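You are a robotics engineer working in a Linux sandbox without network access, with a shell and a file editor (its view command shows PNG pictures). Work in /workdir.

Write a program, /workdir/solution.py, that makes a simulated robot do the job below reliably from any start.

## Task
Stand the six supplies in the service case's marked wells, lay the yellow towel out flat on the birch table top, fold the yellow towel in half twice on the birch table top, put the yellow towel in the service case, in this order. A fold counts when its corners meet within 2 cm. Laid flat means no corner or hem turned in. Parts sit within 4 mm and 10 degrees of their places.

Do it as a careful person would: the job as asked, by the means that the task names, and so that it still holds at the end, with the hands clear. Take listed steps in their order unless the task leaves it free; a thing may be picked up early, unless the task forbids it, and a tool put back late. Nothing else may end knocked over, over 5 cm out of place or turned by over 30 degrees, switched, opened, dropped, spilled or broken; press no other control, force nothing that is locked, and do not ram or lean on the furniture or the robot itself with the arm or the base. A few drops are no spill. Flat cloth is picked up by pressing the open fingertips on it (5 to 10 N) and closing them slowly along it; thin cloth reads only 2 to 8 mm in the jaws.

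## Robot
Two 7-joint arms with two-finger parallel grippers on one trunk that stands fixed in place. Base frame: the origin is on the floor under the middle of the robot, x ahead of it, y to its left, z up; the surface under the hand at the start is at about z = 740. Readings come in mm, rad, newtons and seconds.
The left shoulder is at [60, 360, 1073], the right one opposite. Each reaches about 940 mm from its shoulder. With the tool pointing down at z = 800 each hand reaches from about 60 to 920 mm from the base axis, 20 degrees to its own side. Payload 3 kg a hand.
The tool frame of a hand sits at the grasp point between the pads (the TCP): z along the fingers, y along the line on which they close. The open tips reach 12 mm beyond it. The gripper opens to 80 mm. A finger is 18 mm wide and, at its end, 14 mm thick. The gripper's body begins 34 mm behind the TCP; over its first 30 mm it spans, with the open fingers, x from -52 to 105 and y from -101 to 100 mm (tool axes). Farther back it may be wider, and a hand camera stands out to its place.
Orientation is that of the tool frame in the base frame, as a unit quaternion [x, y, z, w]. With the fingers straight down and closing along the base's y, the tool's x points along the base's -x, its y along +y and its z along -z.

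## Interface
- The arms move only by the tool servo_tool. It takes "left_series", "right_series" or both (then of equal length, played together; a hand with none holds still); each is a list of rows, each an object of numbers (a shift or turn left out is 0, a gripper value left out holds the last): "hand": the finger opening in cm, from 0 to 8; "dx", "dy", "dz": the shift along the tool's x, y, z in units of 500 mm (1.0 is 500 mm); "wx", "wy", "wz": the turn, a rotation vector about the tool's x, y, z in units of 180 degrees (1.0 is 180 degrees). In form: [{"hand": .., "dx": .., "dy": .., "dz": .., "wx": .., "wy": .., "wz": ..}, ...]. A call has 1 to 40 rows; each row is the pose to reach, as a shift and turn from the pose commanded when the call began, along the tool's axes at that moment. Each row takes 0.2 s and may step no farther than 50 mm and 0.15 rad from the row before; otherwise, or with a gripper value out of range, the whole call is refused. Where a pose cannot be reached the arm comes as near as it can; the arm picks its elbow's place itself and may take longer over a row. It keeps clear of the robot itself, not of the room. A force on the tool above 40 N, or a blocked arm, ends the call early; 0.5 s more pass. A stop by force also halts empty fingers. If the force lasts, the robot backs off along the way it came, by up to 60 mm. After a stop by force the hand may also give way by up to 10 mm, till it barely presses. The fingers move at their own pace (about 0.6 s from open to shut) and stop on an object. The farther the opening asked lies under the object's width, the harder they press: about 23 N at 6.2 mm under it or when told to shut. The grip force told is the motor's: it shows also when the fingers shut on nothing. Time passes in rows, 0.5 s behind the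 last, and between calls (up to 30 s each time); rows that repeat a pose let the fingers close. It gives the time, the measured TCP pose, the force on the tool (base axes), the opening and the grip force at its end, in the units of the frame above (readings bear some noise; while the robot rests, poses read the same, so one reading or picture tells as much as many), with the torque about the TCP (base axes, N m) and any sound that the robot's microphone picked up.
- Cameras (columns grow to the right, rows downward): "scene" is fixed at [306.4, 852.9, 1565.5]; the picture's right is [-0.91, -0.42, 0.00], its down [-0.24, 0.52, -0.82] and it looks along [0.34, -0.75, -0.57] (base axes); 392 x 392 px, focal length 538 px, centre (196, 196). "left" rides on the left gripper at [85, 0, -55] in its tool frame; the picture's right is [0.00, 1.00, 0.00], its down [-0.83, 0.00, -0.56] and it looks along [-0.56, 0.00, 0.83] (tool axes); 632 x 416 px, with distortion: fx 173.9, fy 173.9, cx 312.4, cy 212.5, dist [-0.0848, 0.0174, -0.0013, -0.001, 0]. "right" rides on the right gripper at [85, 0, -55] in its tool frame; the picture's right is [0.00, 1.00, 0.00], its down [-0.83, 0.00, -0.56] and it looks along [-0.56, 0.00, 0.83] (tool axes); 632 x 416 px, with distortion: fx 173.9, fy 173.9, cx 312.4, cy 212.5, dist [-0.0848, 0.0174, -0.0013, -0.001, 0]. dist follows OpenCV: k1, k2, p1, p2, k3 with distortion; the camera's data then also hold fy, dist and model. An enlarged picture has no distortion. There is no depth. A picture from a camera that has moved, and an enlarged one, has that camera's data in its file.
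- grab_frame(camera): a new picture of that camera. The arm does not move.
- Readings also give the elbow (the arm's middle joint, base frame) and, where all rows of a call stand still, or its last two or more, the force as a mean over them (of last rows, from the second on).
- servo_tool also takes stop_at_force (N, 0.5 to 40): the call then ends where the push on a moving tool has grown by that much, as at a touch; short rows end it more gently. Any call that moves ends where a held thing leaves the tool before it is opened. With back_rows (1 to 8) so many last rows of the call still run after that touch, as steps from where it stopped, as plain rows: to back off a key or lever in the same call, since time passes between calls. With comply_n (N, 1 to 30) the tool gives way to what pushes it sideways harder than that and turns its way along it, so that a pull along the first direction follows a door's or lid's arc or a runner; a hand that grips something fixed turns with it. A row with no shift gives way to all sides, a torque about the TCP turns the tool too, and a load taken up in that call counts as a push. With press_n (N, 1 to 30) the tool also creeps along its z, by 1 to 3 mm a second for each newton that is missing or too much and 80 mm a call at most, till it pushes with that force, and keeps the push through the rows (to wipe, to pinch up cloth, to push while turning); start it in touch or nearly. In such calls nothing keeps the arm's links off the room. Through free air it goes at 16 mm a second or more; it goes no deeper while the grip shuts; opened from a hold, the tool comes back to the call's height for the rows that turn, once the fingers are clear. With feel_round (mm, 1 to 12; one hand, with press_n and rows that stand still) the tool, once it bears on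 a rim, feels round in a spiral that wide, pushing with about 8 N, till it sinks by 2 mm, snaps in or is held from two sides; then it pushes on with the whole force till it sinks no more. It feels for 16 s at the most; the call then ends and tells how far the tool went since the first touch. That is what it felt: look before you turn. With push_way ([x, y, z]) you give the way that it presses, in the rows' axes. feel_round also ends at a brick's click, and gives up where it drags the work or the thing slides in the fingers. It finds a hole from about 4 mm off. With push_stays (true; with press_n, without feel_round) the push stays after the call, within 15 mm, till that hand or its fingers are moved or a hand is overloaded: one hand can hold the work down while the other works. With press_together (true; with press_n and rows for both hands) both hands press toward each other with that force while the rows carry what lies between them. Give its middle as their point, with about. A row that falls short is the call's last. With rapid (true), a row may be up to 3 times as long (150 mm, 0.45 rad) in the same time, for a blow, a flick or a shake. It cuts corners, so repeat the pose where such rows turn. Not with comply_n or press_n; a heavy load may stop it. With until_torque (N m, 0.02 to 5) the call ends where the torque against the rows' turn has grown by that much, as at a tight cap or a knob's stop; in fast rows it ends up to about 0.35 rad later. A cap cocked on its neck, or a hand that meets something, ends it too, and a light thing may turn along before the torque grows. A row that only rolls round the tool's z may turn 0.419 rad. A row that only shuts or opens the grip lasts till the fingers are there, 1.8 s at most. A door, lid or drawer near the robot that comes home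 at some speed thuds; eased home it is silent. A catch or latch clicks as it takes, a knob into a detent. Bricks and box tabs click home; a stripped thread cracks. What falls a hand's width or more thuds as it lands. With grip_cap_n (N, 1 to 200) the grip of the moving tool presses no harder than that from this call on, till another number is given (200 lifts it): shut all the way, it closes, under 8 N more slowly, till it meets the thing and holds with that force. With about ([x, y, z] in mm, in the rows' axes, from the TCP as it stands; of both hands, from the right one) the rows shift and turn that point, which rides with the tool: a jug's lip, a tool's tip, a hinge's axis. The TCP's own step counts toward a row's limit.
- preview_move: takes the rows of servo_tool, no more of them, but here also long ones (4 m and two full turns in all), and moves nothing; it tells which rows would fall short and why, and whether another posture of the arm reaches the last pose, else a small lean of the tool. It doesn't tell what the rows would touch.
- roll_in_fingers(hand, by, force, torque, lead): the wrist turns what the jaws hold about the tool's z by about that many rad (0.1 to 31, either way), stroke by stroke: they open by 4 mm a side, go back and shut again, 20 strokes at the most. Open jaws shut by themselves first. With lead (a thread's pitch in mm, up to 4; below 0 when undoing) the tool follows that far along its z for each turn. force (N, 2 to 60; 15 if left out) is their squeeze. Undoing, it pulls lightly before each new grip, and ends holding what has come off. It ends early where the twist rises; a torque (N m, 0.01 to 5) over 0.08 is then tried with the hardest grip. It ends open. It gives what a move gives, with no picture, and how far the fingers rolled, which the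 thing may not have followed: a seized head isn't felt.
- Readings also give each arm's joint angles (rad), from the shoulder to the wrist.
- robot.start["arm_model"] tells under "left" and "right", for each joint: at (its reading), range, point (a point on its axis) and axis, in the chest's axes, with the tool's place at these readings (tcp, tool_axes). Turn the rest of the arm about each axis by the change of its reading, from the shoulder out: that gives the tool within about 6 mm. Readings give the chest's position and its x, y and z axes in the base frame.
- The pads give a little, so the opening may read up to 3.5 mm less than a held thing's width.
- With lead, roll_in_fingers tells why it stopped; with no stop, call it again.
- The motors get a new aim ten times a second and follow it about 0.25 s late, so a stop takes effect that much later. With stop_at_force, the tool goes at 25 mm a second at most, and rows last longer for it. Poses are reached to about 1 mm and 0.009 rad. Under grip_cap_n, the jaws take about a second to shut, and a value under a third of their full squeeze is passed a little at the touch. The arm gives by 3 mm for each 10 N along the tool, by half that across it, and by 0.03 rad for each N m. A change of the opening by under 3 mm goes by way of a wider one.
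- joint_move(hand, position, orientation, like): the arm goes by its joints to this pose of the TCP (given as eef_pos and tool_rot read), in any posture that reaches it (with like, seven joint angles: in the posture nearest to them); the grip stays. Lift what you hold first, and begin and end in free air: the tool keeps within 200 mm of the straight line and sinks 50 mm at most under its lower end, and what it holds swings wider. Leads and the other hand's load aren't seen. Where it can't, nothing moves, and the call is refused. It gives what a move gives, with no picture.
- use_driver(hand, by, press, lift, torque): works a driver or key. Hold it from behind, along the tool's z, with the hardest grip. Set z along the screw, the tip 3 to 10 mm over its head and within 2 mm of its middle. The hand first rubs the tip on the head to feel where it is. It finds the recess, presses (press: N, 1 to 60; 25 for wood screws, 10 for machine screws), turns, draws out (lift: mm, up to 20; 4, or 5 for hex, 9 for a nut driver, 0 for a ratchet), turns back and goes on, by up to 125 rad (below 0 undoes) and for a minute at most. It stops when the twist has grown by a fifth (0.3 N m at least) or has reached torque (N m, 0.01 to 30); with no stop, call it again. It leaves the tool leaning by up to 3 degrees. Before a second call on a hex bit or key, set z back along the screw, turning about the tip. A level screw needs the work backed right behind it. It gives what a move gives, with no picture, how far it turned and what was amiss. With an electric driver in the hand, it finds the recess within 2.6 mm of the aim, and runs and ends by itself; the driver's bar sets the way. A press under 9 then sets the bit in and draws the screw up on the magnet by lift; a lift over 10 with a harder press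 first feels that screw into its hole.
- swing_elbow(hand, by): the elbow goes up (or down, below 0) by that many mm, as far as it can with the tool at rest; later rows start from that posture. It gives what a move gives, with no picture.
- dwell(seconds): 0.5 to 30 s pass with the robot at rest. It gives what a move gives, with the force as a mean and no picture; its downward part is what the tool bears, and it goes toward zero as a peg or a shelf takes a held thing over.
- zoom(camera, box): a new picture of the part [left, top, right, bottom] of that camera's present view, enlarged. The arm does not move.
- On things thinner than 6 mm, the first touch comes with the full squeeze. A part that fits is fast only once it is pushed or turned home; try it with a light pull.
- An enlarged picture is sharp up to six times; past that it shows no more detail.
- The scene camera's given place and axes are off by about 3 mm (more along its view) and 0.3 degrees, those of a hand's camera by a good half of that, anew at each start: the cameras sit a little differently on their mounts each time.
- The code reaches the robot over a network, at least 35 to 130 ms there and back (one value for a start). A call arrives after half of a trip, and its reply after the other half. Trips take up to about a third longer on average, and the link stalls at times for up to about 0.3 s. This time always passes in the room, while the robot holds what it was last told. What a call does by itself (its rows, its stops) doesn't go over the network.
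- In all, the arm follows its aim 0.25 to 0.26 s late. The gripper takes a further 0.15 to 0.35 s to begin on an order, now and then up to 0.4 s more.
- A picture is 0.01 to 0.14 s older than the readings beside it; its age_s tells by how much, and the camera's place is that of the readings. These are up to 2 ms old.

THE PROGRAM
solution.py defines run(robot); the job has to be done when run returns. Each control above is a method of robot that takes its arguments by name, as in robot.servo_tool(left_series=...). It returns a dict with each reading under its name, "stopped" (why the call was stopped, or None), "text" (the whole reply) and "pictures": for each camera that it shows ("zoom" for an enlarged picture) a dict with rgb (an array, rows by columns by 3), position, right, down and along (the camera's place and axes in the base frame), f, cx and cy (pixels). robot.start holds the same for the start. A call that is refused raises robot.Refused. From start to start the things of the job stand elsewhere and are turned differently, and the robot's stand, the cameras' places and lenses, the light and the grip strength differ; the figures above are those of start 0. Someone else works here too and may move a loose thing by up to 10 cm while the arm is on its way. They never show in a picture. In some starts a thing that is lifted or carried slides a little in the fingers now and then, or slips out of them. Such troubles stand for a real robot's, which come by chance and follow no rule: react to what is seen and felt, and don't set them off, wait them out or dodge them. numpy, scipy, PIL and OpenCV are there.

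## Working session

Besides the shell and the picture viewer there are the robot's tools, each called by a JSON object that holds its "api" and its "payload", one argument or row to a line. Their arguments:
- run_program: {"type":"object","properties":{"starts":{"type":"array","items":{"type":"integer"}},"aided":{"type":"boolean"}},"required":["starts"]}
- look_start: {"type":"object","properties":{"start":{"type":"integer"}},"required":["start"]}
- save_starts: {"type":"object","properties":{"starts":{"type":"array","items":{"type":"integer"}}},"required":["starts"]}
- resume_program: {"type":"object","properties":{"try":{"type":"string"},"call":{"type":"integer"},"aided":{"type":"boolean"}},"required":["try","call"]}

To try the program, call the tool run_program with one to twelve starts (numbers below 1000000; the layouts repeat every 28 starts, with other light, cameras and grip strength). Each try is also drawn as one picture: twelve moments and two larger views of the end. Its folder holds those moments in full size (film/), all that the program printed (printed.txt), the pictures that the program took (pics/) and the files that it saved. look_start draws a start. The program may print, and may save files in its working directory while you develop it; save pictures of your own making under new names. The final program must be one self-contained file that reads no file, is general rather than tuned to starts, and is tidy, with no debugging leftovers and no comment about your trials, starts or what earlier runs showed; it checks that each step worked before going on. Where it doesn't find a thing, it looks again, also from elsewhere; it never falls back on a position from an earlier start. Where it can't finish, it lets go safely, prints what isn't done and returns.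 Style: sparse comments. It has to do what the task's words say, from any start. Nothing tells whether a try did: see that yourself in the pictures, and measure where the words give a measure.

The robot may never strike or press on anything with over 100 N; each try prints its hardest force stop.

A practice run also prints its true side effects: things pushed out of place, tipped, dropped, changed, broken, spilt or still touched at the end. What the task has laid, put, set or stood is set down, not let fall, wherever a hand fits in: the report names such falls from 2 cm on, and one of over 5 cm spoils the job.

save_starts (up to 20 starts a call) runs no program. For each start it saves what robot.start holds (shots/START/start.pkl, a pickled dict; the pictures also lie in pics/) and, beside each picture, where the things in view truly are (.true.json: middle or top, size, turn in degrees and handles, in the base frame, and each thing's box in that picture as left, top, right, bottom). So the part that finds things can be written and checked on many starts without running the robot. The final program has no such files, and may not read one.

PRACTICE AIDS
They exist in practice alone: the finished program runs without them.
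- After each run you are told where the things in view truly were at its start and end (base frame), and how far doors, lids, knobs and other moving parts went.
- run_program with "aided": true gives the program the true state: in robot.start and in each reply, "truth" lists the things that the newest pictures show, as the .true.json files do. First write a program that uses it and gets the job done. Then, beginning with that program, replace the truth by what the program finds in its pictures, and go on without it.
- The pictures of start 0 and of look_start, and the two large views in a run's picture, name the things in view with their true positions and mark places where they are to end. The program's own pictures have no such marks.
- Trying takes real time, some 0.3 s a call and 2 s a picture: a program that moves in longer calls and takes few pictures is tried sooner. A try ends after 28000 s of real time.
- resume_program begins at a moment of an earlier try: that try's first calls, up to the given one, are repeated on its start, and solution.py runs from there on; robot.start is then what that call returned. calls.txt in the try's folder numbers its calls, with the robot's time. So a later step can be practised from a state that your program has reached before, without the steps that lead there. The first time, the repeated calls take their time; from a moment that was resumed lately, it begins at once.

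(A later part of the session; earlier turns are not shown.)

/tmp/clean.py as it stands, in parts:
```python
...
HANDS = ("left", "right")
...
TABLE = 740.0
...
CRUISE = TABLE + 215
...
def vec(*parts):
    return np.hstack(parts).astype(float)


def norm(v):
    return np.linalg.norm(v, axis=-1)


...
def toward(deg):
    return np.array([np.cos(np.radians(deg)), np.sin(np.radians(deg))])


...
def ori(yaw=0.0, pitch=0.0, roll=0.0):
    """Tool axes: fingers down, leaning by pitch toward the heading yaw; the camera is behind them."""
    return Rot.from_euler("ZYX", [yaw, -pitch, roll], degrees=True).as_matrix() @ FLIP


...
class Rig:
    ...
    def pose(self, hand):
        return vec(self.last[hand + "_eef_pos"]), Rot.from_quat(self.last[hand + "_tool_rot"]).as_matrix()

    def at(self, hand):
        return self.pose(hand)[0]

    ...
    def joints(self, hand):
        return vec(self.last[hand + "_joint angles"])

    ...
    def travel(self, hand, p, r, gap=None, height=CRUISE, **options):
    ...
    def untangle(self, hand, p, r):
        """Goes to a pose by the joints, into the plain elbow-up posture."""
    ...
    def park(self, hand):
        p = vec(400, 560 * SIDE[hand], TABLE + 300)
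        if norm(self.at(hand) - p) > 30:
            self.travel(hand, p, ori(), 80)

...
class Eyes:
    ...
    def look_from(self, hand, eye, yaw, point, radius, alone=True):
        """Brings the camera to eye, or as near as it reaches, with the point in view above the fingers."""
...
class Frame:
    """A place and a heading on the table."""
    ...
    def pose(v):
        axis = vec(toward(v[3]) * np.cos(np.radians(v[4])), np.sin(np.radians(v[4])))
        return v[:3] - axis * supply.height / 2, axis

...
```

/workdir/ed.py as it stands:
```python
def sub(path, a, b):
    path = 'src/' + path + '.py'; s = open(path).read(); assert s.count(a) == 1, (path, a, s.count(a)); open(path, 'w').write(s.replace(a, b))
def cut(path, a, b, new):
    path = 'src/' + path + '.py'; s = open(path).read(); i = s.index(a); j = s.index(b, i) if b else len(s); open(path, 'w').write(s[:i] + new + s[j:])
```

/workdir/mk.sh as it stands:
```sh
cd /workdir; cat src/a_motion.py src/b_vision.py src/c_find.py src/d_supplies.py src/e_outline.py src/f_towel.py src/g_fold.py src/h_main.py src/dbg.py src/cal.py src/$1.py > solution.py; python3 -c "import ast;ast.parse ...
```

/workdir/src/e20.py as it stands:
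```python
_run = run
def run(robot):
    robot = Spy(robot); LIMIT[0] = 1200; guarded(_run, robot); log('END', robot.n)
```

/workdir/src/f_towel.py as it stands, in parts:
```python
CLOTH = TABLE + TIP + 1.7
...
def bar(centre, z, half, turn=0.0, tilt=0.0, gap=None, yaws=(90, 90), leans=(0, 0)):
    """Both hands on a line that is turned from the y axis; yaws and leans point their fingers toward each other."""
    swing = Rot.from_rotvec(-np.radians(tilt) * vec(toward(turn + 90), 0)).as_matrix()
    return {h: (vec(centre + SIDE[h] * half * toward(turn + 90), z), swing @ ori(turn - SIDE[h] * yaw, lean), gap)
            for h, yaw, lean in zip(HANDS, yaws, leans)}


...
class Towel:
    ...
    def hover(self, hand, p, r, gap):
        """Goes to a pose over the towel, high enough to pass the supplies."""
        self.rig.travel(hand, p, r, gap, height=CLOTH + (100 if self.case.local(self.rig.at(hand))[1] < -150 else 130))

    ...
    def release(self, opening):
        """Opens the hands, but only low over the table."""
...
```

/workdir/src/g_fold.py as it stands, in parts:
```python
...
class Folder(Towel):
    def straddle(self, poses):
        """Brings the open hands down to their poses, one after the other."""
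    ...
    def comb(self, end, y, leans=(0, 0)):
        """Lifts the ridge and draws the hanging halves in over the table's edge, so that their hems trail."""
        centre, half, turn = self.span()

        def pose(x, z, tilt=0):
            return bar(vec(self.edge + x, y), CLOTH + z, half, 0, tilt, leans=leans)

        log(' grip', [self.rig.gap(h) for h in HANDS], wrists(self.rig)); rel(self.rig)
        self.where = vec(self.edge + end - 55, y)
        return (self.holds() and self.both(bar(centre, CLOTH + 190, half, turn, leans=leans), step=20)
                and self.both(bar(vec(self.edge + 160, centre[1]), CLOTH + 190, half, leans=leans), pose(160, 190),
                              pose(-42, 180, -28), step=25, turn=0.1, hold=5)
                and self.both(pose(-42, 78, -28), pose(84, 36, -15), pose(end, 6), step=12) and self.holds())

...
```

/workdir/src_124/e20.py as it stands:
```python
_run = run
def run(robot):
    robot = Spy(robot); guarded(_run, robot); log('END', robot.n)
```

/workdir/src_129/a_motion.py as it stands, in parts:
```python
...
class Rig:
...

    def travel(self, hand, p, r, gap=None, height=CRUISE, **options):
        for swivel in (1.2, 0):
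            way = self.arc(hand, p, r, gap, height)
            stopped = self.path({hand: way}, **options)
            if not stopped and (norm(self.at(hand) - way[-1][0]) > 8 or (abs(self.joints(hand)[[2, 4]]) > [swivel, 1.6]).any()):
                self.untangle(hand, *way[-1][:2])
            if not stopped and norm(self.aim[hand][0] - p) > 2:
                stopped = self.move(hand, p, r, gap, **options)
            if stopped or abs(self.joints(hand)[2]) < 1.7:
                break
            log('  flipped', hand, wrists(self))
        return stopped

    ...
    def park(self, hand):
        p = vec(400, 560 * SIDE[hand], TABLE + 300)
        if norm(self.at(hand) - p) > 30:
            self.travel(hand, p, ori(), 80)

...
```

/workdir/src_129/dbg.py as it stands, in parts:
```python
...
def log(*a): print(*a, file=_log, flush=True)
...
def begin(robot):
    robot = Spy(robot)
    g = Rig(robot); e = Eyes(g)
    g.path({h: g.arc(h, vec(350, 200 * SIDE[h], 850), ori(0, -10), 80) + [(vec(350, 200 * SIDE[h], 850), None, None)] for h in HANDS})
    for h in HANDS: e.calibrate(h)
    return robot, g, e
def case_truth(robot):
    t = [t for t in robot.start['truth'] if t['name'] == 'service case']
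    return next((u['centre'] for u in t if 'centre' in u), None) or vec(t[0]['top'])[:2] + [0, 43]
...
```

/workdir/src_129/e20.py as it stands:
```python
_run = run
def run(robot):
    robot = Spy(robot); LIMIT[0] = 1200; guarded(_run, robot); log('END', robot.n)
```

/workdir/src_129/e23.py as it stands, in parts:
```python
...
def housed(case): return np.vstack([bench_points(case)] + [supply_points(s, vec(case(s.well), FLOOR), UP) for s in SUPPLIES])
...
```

{"api": "run_program", "payload": {
  "starts": [2],
  "aided": true
}}

```text
start 2: the program ran to its end; ended at 59 s after 29 calls; force stops 0; side effects: none; picture: runs/133_start2/film.png
truly, at the start (base frame, mm): air duster can middle [805.0, 205.0, 789.0], turned -64.0 degrees; screen cleaner bottle middle [754.0, 69.0, 781.0], turned 169.0 degrees; foam swab tube middle [799.0, 270.0, 782.0], turned -26.0 degrees; thermal paste jar middle [711.0, -44.0, 763.0], turned -108.0 degrees; fan oil bottle middle [814.0, 135.0, 773.0], turned -86.0 degrees; solder coil tube middle [792.0, 16.0, 776.0], turned -65.0 degrees; yellow towel middle [572.0, -133.0, 759.0], its own corners [[688.0, -130.0, 744.0], [641.0, -169.0, 741.0], [538.0, -218.0, 741.0], [514.0, -4.0, 741.0]], 29% lying open; birch table top top [661.0, 65.0, 740.0], turned 90.0 degrees; service case top [621.0, 97.0, 747.0], turned 90.0 degrees; tube shield middle [739.0, 355.0, 771.0], turned -90.0 degrees; service case middle [621.0, 140.0, 756.0], turned -90.0 degrees; fuse cap middle [683.0, 355.0, 753.0], turned -90.0 degrees; amplifier knob middle [627.0, 355.0, 749.0], turned -110.0 degrees; amplifier knob middle [571.0, 355.0, 749.0], turned -65.0 degrees; tube shield middle [795.0, 355.0, 771.0], turned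 -90.0 degrees; amplifier knob middle [627.0, 415.0, 749.0], turned -30.0 degrees
truly, at the end (base frame, mm): air duster can middle [805.0, 205.0, 789.0], turned -64.0 degrees; screen cleaner bottle middle [754.0, 69.0, 781.0], turned 169.0 degrees; foam swab tube middle [799.0, 270.0, 782.0], turned -26.0 degrees; thermal paste jar middle [711.0, -44.0, 763.0], turned -108.0 degrees; fan oil bottle middle [814.0, 135.0, 773.0], turned -86.0 degrees; solder coil tube middle [792.0, 16.0, 776.0], turned -65.0 degrees; yellow towel middle [572.0, -133.0, 759.0], its own corners [[688.0, -130.0, 744.0], [641.0, -169.0, 741.0], [538.0, -218.0, 741.0], [514.0, -4.0, 741.0]], 29% lying open; birch table top top [661.0, 65.0, 740.0], turned 90.0 degrees; service case top [621.0, 97.0, 747.0], turned 90.0 degrees; service case middle [621.0, 140.0, 756.0], turned -90.0 degrees; amplifier knob middle [571.0, 355.0, 749.0], turned -65.0 degrees; amplifier knob middle [627.0, 355.0, 749.0], turned -110.0 degrees; amplifier knob middle [571.0, 415.0, 749.0], turned -130.0 degrees; fuse cap middle [683.0, 355.0, 753.0], turned -90.0 degrees; amplifier knob middle [627.0, 415.0, 749.0], turned -30.0 degrees; tube shield middle [739.0, 355.0, 771.0], turned -90.0 degrees
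```

```bash
cd /workdir && tail -n +6 runs/133_*/log.txt | grep -v rel | cut -c1-200
```

```text
True [[2.3, 1.8, -0.2], [0.7, -0.1, -0.3]] [[2,0,39],[15,2,39]] [[-6.0, 146.0], [-6.0, 146.0]]
True [[-0.5, 0.4, -2.1], [-0.1, -0.1, 0.8]] [[3,24,62],[15,29,65]] [[-27.0, 167.0], [-28.0, 167.0]]
True [[-0.1, 0.5, -0.2], [-0.7, 0.1, -0.5]] [[-6,15,8],[-1,3,7]] [[22.0, 151.0], [21.0, 151.0]]
   [28] left hand out of reach, approached as far as the arm can: row 1 (row 1: the arm would meet the other arm; short by 7.0 mm and 0.0 rad)
 grip [39.9, 39.9] [[-60,65,46],[-3,-17,6]]
   [29] right hand out of reach, approached as far as the arm can: row 1 (row 1: the arm would meet the other arm; short by 14.0 mm and 0.0 rad)
False [[-2.6, -1.2, -132.9], [3.2, 0.8, -180.9]] [[-62,62,46],[-3,-16,7]] [[39.0, 137.0], [26.0, 143.0]]
```

```bash
cd /workdir && grep -hE "strip" runs/129_*/log.txt runs/130_*/log.txt | tr '\n' ' ' | tr -s ' '; echo; grep -B8 -A6 "\[223\]" runs/129_start4/log.txt | cut -c1-170; cat > src/e39.py <<'E'
def run(robot):
    robot, g, e = begin(robot)
    case = Frame(case_truth(robot), 0)
    T = Folder(g, e, case, housed(case)); T.holds = lambda: True
    def J(): return [np.degrees(g.joints(h)).round().astype(int).tolist() for h in HANDS]
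    play = g.play; on = []
    def p(*a, **k):
        r = play(*a, **k)
        if on: log('   ', str(J()).replace(', ', ' '))
        return r
    g.play = p
    for dx, dy, line, half in ((0, 0, 20, 66), (0, -5, 17, 66), (5, 0, 20, 66), (0, 0, 24, 66)):
        g.park('left'); e.look_from('right', vec(380, 65, TABLE + 400), 0, vec(366, 65, TABLE), 200)
        m = vec(T.edge + 130 + dx, 65 + dy)
        T.hover('right', vec(m - 64 * toward(line), CLOTH + 24), ori(line), 29)
        log(dx, dy, line); on.append(1)
        T.straddle(bar(m, CLOTH + 5, half, line - 90, gap=40, leans=(7, 6))); on.clear()
        T.release(24)
E
sh mk.sh e39
```

```text
 strip [-24.2 -64.4] -0.4 strip [-2. -5.1] 18.4 strip [-22.1 -64.9] 0.1 strip [-1.8 -2.1] 18.9 strip [-23.7 -65.3] -0.4 strip [-1.6 -4.2] 18.6 strip [-29.1 -63.9] 0.3 strip [-3.8 -3. ] 18.0 strip [0.5 1. ] 19.1 strip [-22.8 -64.4] -0.4 strip [-1.5 -1.8] 19.1 strip [-26.7 -64.9] 0.2 strip [-0.4 -4.7] 19.0 strip [-21. -66.] 0.5 strip [-1.1 -2.2] 20.0 strip [-26. -64.2] -0.0 strip [-2.4 -0.9] 18.9 strip [-23.7 -67.3] 0.4 strip [-0.5 0.1] 20.1 strip [-27.7 -65.8] 0.7 strip [-3.1 -1.8] 19.7 
 pinch left 0.11 [] 1.7
view[208] t=359.0 area=0.385 own=[[384,8,741],[520,-86,747],[415,61,741],[422,196,741]] open=0.38 top=793.0 
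  seen [486. -90.] c1:34
 pinch right 6 [155.   0.  -0.] [482. -44. 755.] 4.2
   [216] stopped in row 21 (left hand): the force on the tool changed by as much as was asked; the commanded pose now lies on the row's line, as far along as the tool got
 taut 316 1.7 4.2 [0, None]
   rel [[-35,-82,-177],[6,-200,0],[-24,5,-162],[-25,168,-65]] pairs=[217,190,263,274,89,375]
view[222] t=396.1 area=0.473 own=[[281,-49,744],[459,-134,768],[293,50,742],[423,222,748]] open=0.45 top=804.0 
   [223] left hand out of reach, approached as far as the arm can: row 6 (row 6: the arm would meet the other arm; short by 7.0 mm and 0.017 rad)
   REFUSED joint_move it found no way there; nothing moved
   [224] left hand out of reach, approached as far as the arm can: row 1 (row 1: the arm would meet the other arm; short by 30.0 mm and 0.035 rad)
  seen [282. -49.] c0:1
   [226] left hand out of reach, approached as far as the arm can: row 2 (row 2: the arm would meet the other arm; short by 20.0 mm and 0.017 rad)
   [229] left hand out of reach, approached as far as the arm can: row 2 (row 2: the arm would meet the other arm; short by 4.0 mm and 0.0 rad)
view[233] t=412.3 area=0.462 own=[[281,-49,744],[483,-143,746],[293,50,743],[423,222,748]] open=0.47 top=795.0 
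```

{"api": "run_program", "payload": {
  "starts": [2],
  "aided": true
}}

```text
start 2: the program ran to its end; ended at 115 s after 61 calls; force stops 0; side effects: none; picture: runs/134_start2/film.png
truly, at the start (base frame, mm): air duster can middle [805.0, 205.0, 789.0], turned -64.0 degrees; screen cleaner bottle middle [754.0, 69.0, 781.0], turned 169.0 degrees; foam swab tube middle [799.0, 270.0, 782.0], turned -26.0 degrees; thermal paste jar middle [711.0, -44.0, 763.0], turned -108.0 degrees; fan oil bottle middle [814.0, 135.0, 773.0], turned -86.0 degrees; solder coil tube middle [792.0, 16.0, 776.0], turned -65.0 degrees; yellow towel middle [572.0, -133.0, 759.0], its own corners [[688.0, -130.0, 744.0], [641.0, -169.0, 741.0], [538.0, -218.0, 741.0], [514.0, -4.0, 741.0]], 29% lying open; birch table top top [661.0, 65.0, 740.0], turned 90.0 degrees; service case top [621.0, 97.0, 747.0], turned 90.0 degrees; tube shield middle [739.0, 355.0, 771.0], turned -90.0 degrees; service case middle [621.0, 140.0, 756.0], turned -90.0 degrees; fuse cap middle [683.0, 355.0, 753.0], turned -90.0 degrees; amplifier knob middle [627.0, 355.0, 749.0], turned -110.0 degrees; amplifier knob middle [571.0, 355.0, 749.0], turned -65.0 degrees; tube shield middle [795.0, 355.0, 771.0], turned -90.0 degrees; amplifier knob middle [627.0, 415.0, 749.0], turned -30.0 degrees
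truly, at the end (base frame, mm): air duster can middle [805.0, 205.0, 789.0], turned -64.0 degrees; screen cleaner bottle middle [754.0, 69.0, 781.0], turned 169.0 degrees; foam swab tube middle [799.0, 270.0, 782.0], turned -26.0 degrees; thermal paste jar middle [711.0, -44.0, 763.0], turned -108.0 degrees; fan oil bottle middle [814.0, 135.0, 773.0], turned -86.0 degrees; solder coil tube middle [792.0, 16.0, 776.0], turned -65.0 degrees; yellow towel middle [572.0, -133.0, 759.0], its own corners [[688.0, -130.0, 744.0], [641.0, -169.0, 741.0], [538.0, -218.0, 741.0], [514.0, -4.0, 741.0]], 29% lying open; birch table top top [661.0, 65.0, 740.0], turned 90.0 degrees; service case top [621.0, 97.0, 747.0], turned 90.0 degrees; service case middle [621.0, 140.0, 756.0], turned -90.0 degrees; amplifier knob middle [571.0, 355.0, 749.0], turned -65.0 degrees; amplifier knob middle [627.0, 355.0, 749.0], turned -110.0 degrees; amplifier knob middle [571.0, 415.0, 749.0], turned -130.0 degrees; fuse cap middle [683.0, 355.0, 753.0], turned -90.0 degrees; amplifier knob middle [627.0, 415.0, 749.0], turned -30.0 degrees; tube shield middle [739.0, 355.0, 771.0], turned -90.0 degrees
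```

```bash
cd /workdir && tail -n +4 runs/134_*/log.txt | grep -v rel | cut -c1-160
```

```text
0 0 20
    [[-10 -26 -19 149 -10 57 -23] [53 27 2 141 -31 8 65]]
    [[36 8 -3 139 9 37 -135] [53 27 2 141 -31 8 65]]
    [[17 18 15 139 1 28 -130] [53 27 2 141 -31 8 65]]
    [[-8 24 39 141 -22 26 -111] [53 27 2 141 -31 8 65]]
    [[-1 31 30 139 -29 21 -106] [53 27 2 141 -31 8 65]]
0 -5 17
    [[-83 -38 50 147 31 64 -56] [61 26 -4 143 -17 7 58]]
    [[-33 21 65 138 -22 40 -115] [61 26 -4 143 -17 7 58]]
    [[-21 30 50 137 -33 33 -107] [61 26 -4 143 -17 7 58]]
    [[-18 30 48 139 -35 30 -103] [61 26 -4 143 -17 7 58]]
    [[-11 36 40 136 -42 26 -99] [61 26 -4 143 -17 7 58]]
5 0 20
    [[-68 -31 36 148 21 59 -47] [68 27 -8 143 -1 7 41]]
    [[-24 14 56 139 -11 38 -121] [68 27 -8 143 -1 7 41]]
    [[-15 26 43 138 -24 31 -112] [68 27 -8 143 -1 7 41]]
    [[-12 26 42 140 -27 27 -108] [68 27 -8 143 -1 7 41]]
    [[-6 32 34 138 -33 23 -104] [68 27 -8 143 -1 7 41]]
0 0 24
    [[-85 -39 50 147 33 64 -57] [76 27 -13 143 15 6 25]]
    [[-37 17 67 141 -17 37 -112] [76 27 -13 143 15 6 25]]
    [[-22 28 50 139 -31 30 -103] [76 27 -13 143 15 6 25]]
    [[-19 28 48 142 -33 28 -99] [76 27 -13 143 15 6 25]]
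    [[-11 34 38 139 -41 23 -94] [76 27 -13 143 15 6 25]]
```

```bash
cd /workdir && python3 - <<'E'
from ed import *
sub('a_motion','''    def travel(self, hand, p, r, gap=None, height=CRUISE, **options):
        for swivel in (1.2, 0):
''','''    def travel(self, hand, p, r, gap=None, height=CRUISE, most_swivel=1.2, **options):
        for swivel in (most_swivel, 0):
''')
sub('a_motion','self.travel(hand, p, ori(), 80)','self.travel(hand, p, ori(), 80, most_swivel=0.4)')
E
cat > src/e39.py <<'E'
def run(robot):
    robot, g, e = begin(robot)
    case = Frame(case_truth(robot), 0)
    T = Folder(g, e, case, housed(case)); T.holds = lambda: True
    def J(): return str([np.degrees(g.joints(h)).round().astype(int).tolist() for h in HANDS]).replace(', ', ' ')
    both = T.both
    def b(*p, **k):
        ok = both(*p, **k); log(ok, [round(norm(g.at(h) - p[-1][h][0]), 1) for h in HANDS], J()); return ok
    T.both = b
    un = g.untangle
    def u(*a):
        j, t = J(), g.last['time_s']; un(*a); log('untangle', a[0], j, J(), round(g.last['time_s'] - t, 1))
    g.untangle = u
    T.straddle(bar(vec(450, -200), CLOTH + 60, 141, gap=0)); T.comb(172, 0)
    T.release(24); e.look_from('right', vec(380, 65, TABLE + 400), 0, vec(366, 65, TABLE), 200); log(J())
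    T.straddle(bar(vec(T.edge + 130, 65), CLOTH + 5, 66, -70, gap=40, leans=(7, 6))); T.comb(200, 45, (8, 2))
E
sh mk.sh e39
```

```text
(no output)
```

{"api": "run_program", "payload": {
  "starts": [2],
  "aided": true
}}

```text
start 2: the program ran to its end; ended at 82 s after 33 calls; force stops 0; side effects: none; picture: runs/135_start2/film.png
truly, at the start (base frame, mm): air duster can middle [805.0, 205.0, 789.0], turned -64.0 degrees; screen cleaner bottle middle [754.0, 69.0, 781.0], turned 169.0 degrees; foam swab tube middle [799.0, 270.0, 782.0], turned -26.0 degrees; thermal paste jar middle [711.0, -44.0, 763.0], turned -108.0 degrees; fan oil bottle middle [814.0, 135.0, 773.0], turned -86.0 degrees; solder coil tube middle [792.0, 16.0, 776.0], turned -65.0 degrees; yellow towel middle [572.0, -133.0, 759.0], its own corners [[688.0, -130.0, 744.0], [641.0, -169.0, 741.0], [538.0, -218.0, 741.0], [514.0, -4.0, 741.0]], 29% lying open; birch table top top [661.0, 65.0, 740.0], turned 90.0 degrees; service case top [621.0, 97.0, 747.0], turned 90.0 degrees; tube shield middle [739.0, 355.0, 771.0], turned -90.0 degrees; service case middle [621.0, 140.0, 756.0], turned -90.0 degrees; fuse cap middle [683.0, 355.0, 753.0], turned -90.0 degrees; amplifier knob middle [627.0, 355.0, 749.0], turned -110.0 degrees; amplifier knob middle [571.0, 355.0, 749.0], turned -65.0 degrees; tube shield middle [795.0, 355.0, 771.0], turned -90.0 degrees; amplifier knob middle [627.0, 415.0, 749.0], turned -30.0 degrees
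truly, at the end (base frame, mm): air duster can middle [805.0, 205.0, 789.0], turned -64.0 degrees; screen cleaner bottle middle [754.0, 69.0, 781.0], turned 169.0 degrees; foam swab tube middle [799.0, 270.0, 782.0], turned -26.0 degrees; thermal paste jar middle [711.0, -44.0, 763.0], turned -108.0 degrees; fan oil bottle middle [814.0, 135.0, 773.0], turned -86.0 degrees; solder coil tube middle [792.0, 16.0, 776.0], turned -65.0 degrees; yellow towel middle [572.0, -133.0, 759.0], its own corners [[688.0, -130.0, 744.0], [641.0, -169.0, 741.0], [538.0, -218.0, 741.0], [514.0, -4.0, 741.0]], 29% lying open; birch table top top [661.0, 65.0, 740.0], turned 90.0 degrees; service case top [621.0, 97.0, 747.0], turned 90.0 degrees; service case middle [621.0, 140.0, 756.0], turned -90.0 degrees; amplifier knob middle [571.0, 355.0, 749.0], turned -65.0 degrees; amplifier knob middle [627.0, 355.0, 749.0], turned -110.0 degrees; amplifier knob middle [571.0, 415.0, 749.0], turned -130.0 degrees; fuse cap middle [683.0, 355.0, 753.0], turned -90.0 degrees; amplifier knob middle [627.0, 415.0, 749.0], turned -30.0 degrees; tube shield middle [739.0, 355.0, 771.0], turned -90.0 degrees
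```

```bash
cd /workdir && tail -n +4 runs/135_*/log.txt | grep -v rel | cut -c1-180
```

```text
 grip [0.0, 0.0] [[10,-9,30],[-2,1,13]]
True [np.float64(1.0), np.float64(2.1)] [[34 14 14 121 -5 46 -40] [6 -15 -3 156 -1 39 -86]]
True [np.float64(2.0), np.float64(1.3)] [[40 -28 7 167 25 64 -61] [34 -28 13 167 28 65 -63]]
True [np.float64(0.4), np.float64(0.4)] [[41 22 -5 151 15 8 -70] [36 21 -2 151 6 8 -62]]
untangle left [[3 -29 -32 149 -18 58 -16] [37 11 -4 154 3 15 -60]] [[-68 -30 36 148 20 59 -47] [37 11 -4 154 3 15 -60]] 2.9
[[-68 -30 36 148 20 59 -47] [39 14 5 101 14 82 40]]
 grip [39.9, 39.6] [[33,-33,22],[0,-25,7]]
True [np.float64(0.6), np.float64(1.9)] [[-58 30 93 139 -31 52 -102] [46 -2 14 143 -1 38 40]]
True [np.float64(0.8), np.float64(0.5)] [[-85 42 124 169 -9 50 -31] [48 -11 10 152 32 57 -54]]
True [np.float64(1.7), np.float64(1.0)] [[3 28 22 145 -26 6 -42] [49 29 -5 134 14 17 -60]]
```

```bash
cd /workdir && python3 - <<'E'
from ed import *
sub('a_motion','''    def travel(self, hand, p, r, gap=None, height=CRUISE, most_swivel=1.2, **options):
        for swivel in (most_swivel, 0):
''','''    def travel(self, hand, p, r, gap=None, height=CRUISE, **options):
        for swivel in (1.2, 0):
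''')
sub('a_motion','self.travel(hand, p, ori(), 80, most_swivel=0.4)','''self.travel(hand, p, ori(), 80)
            if self.joints(hand)[2] < -0.35:
                self.untangle(hand, p, ori())''')
sub('g_fold','pose(-42, 180, -28)','pose(-40, 180, -28)')
sub('g_fold','pose(-42, 78, -28)','pose(-40, 78, -28)')
E
sed -i 's/1200/1400/' src/e20.py; python3 build.py /tmp/clean.py; sh mk.sh e20; cp -r src src_136
```

```text
undefined {'trouble'}
unused defs []
1551 lines
```

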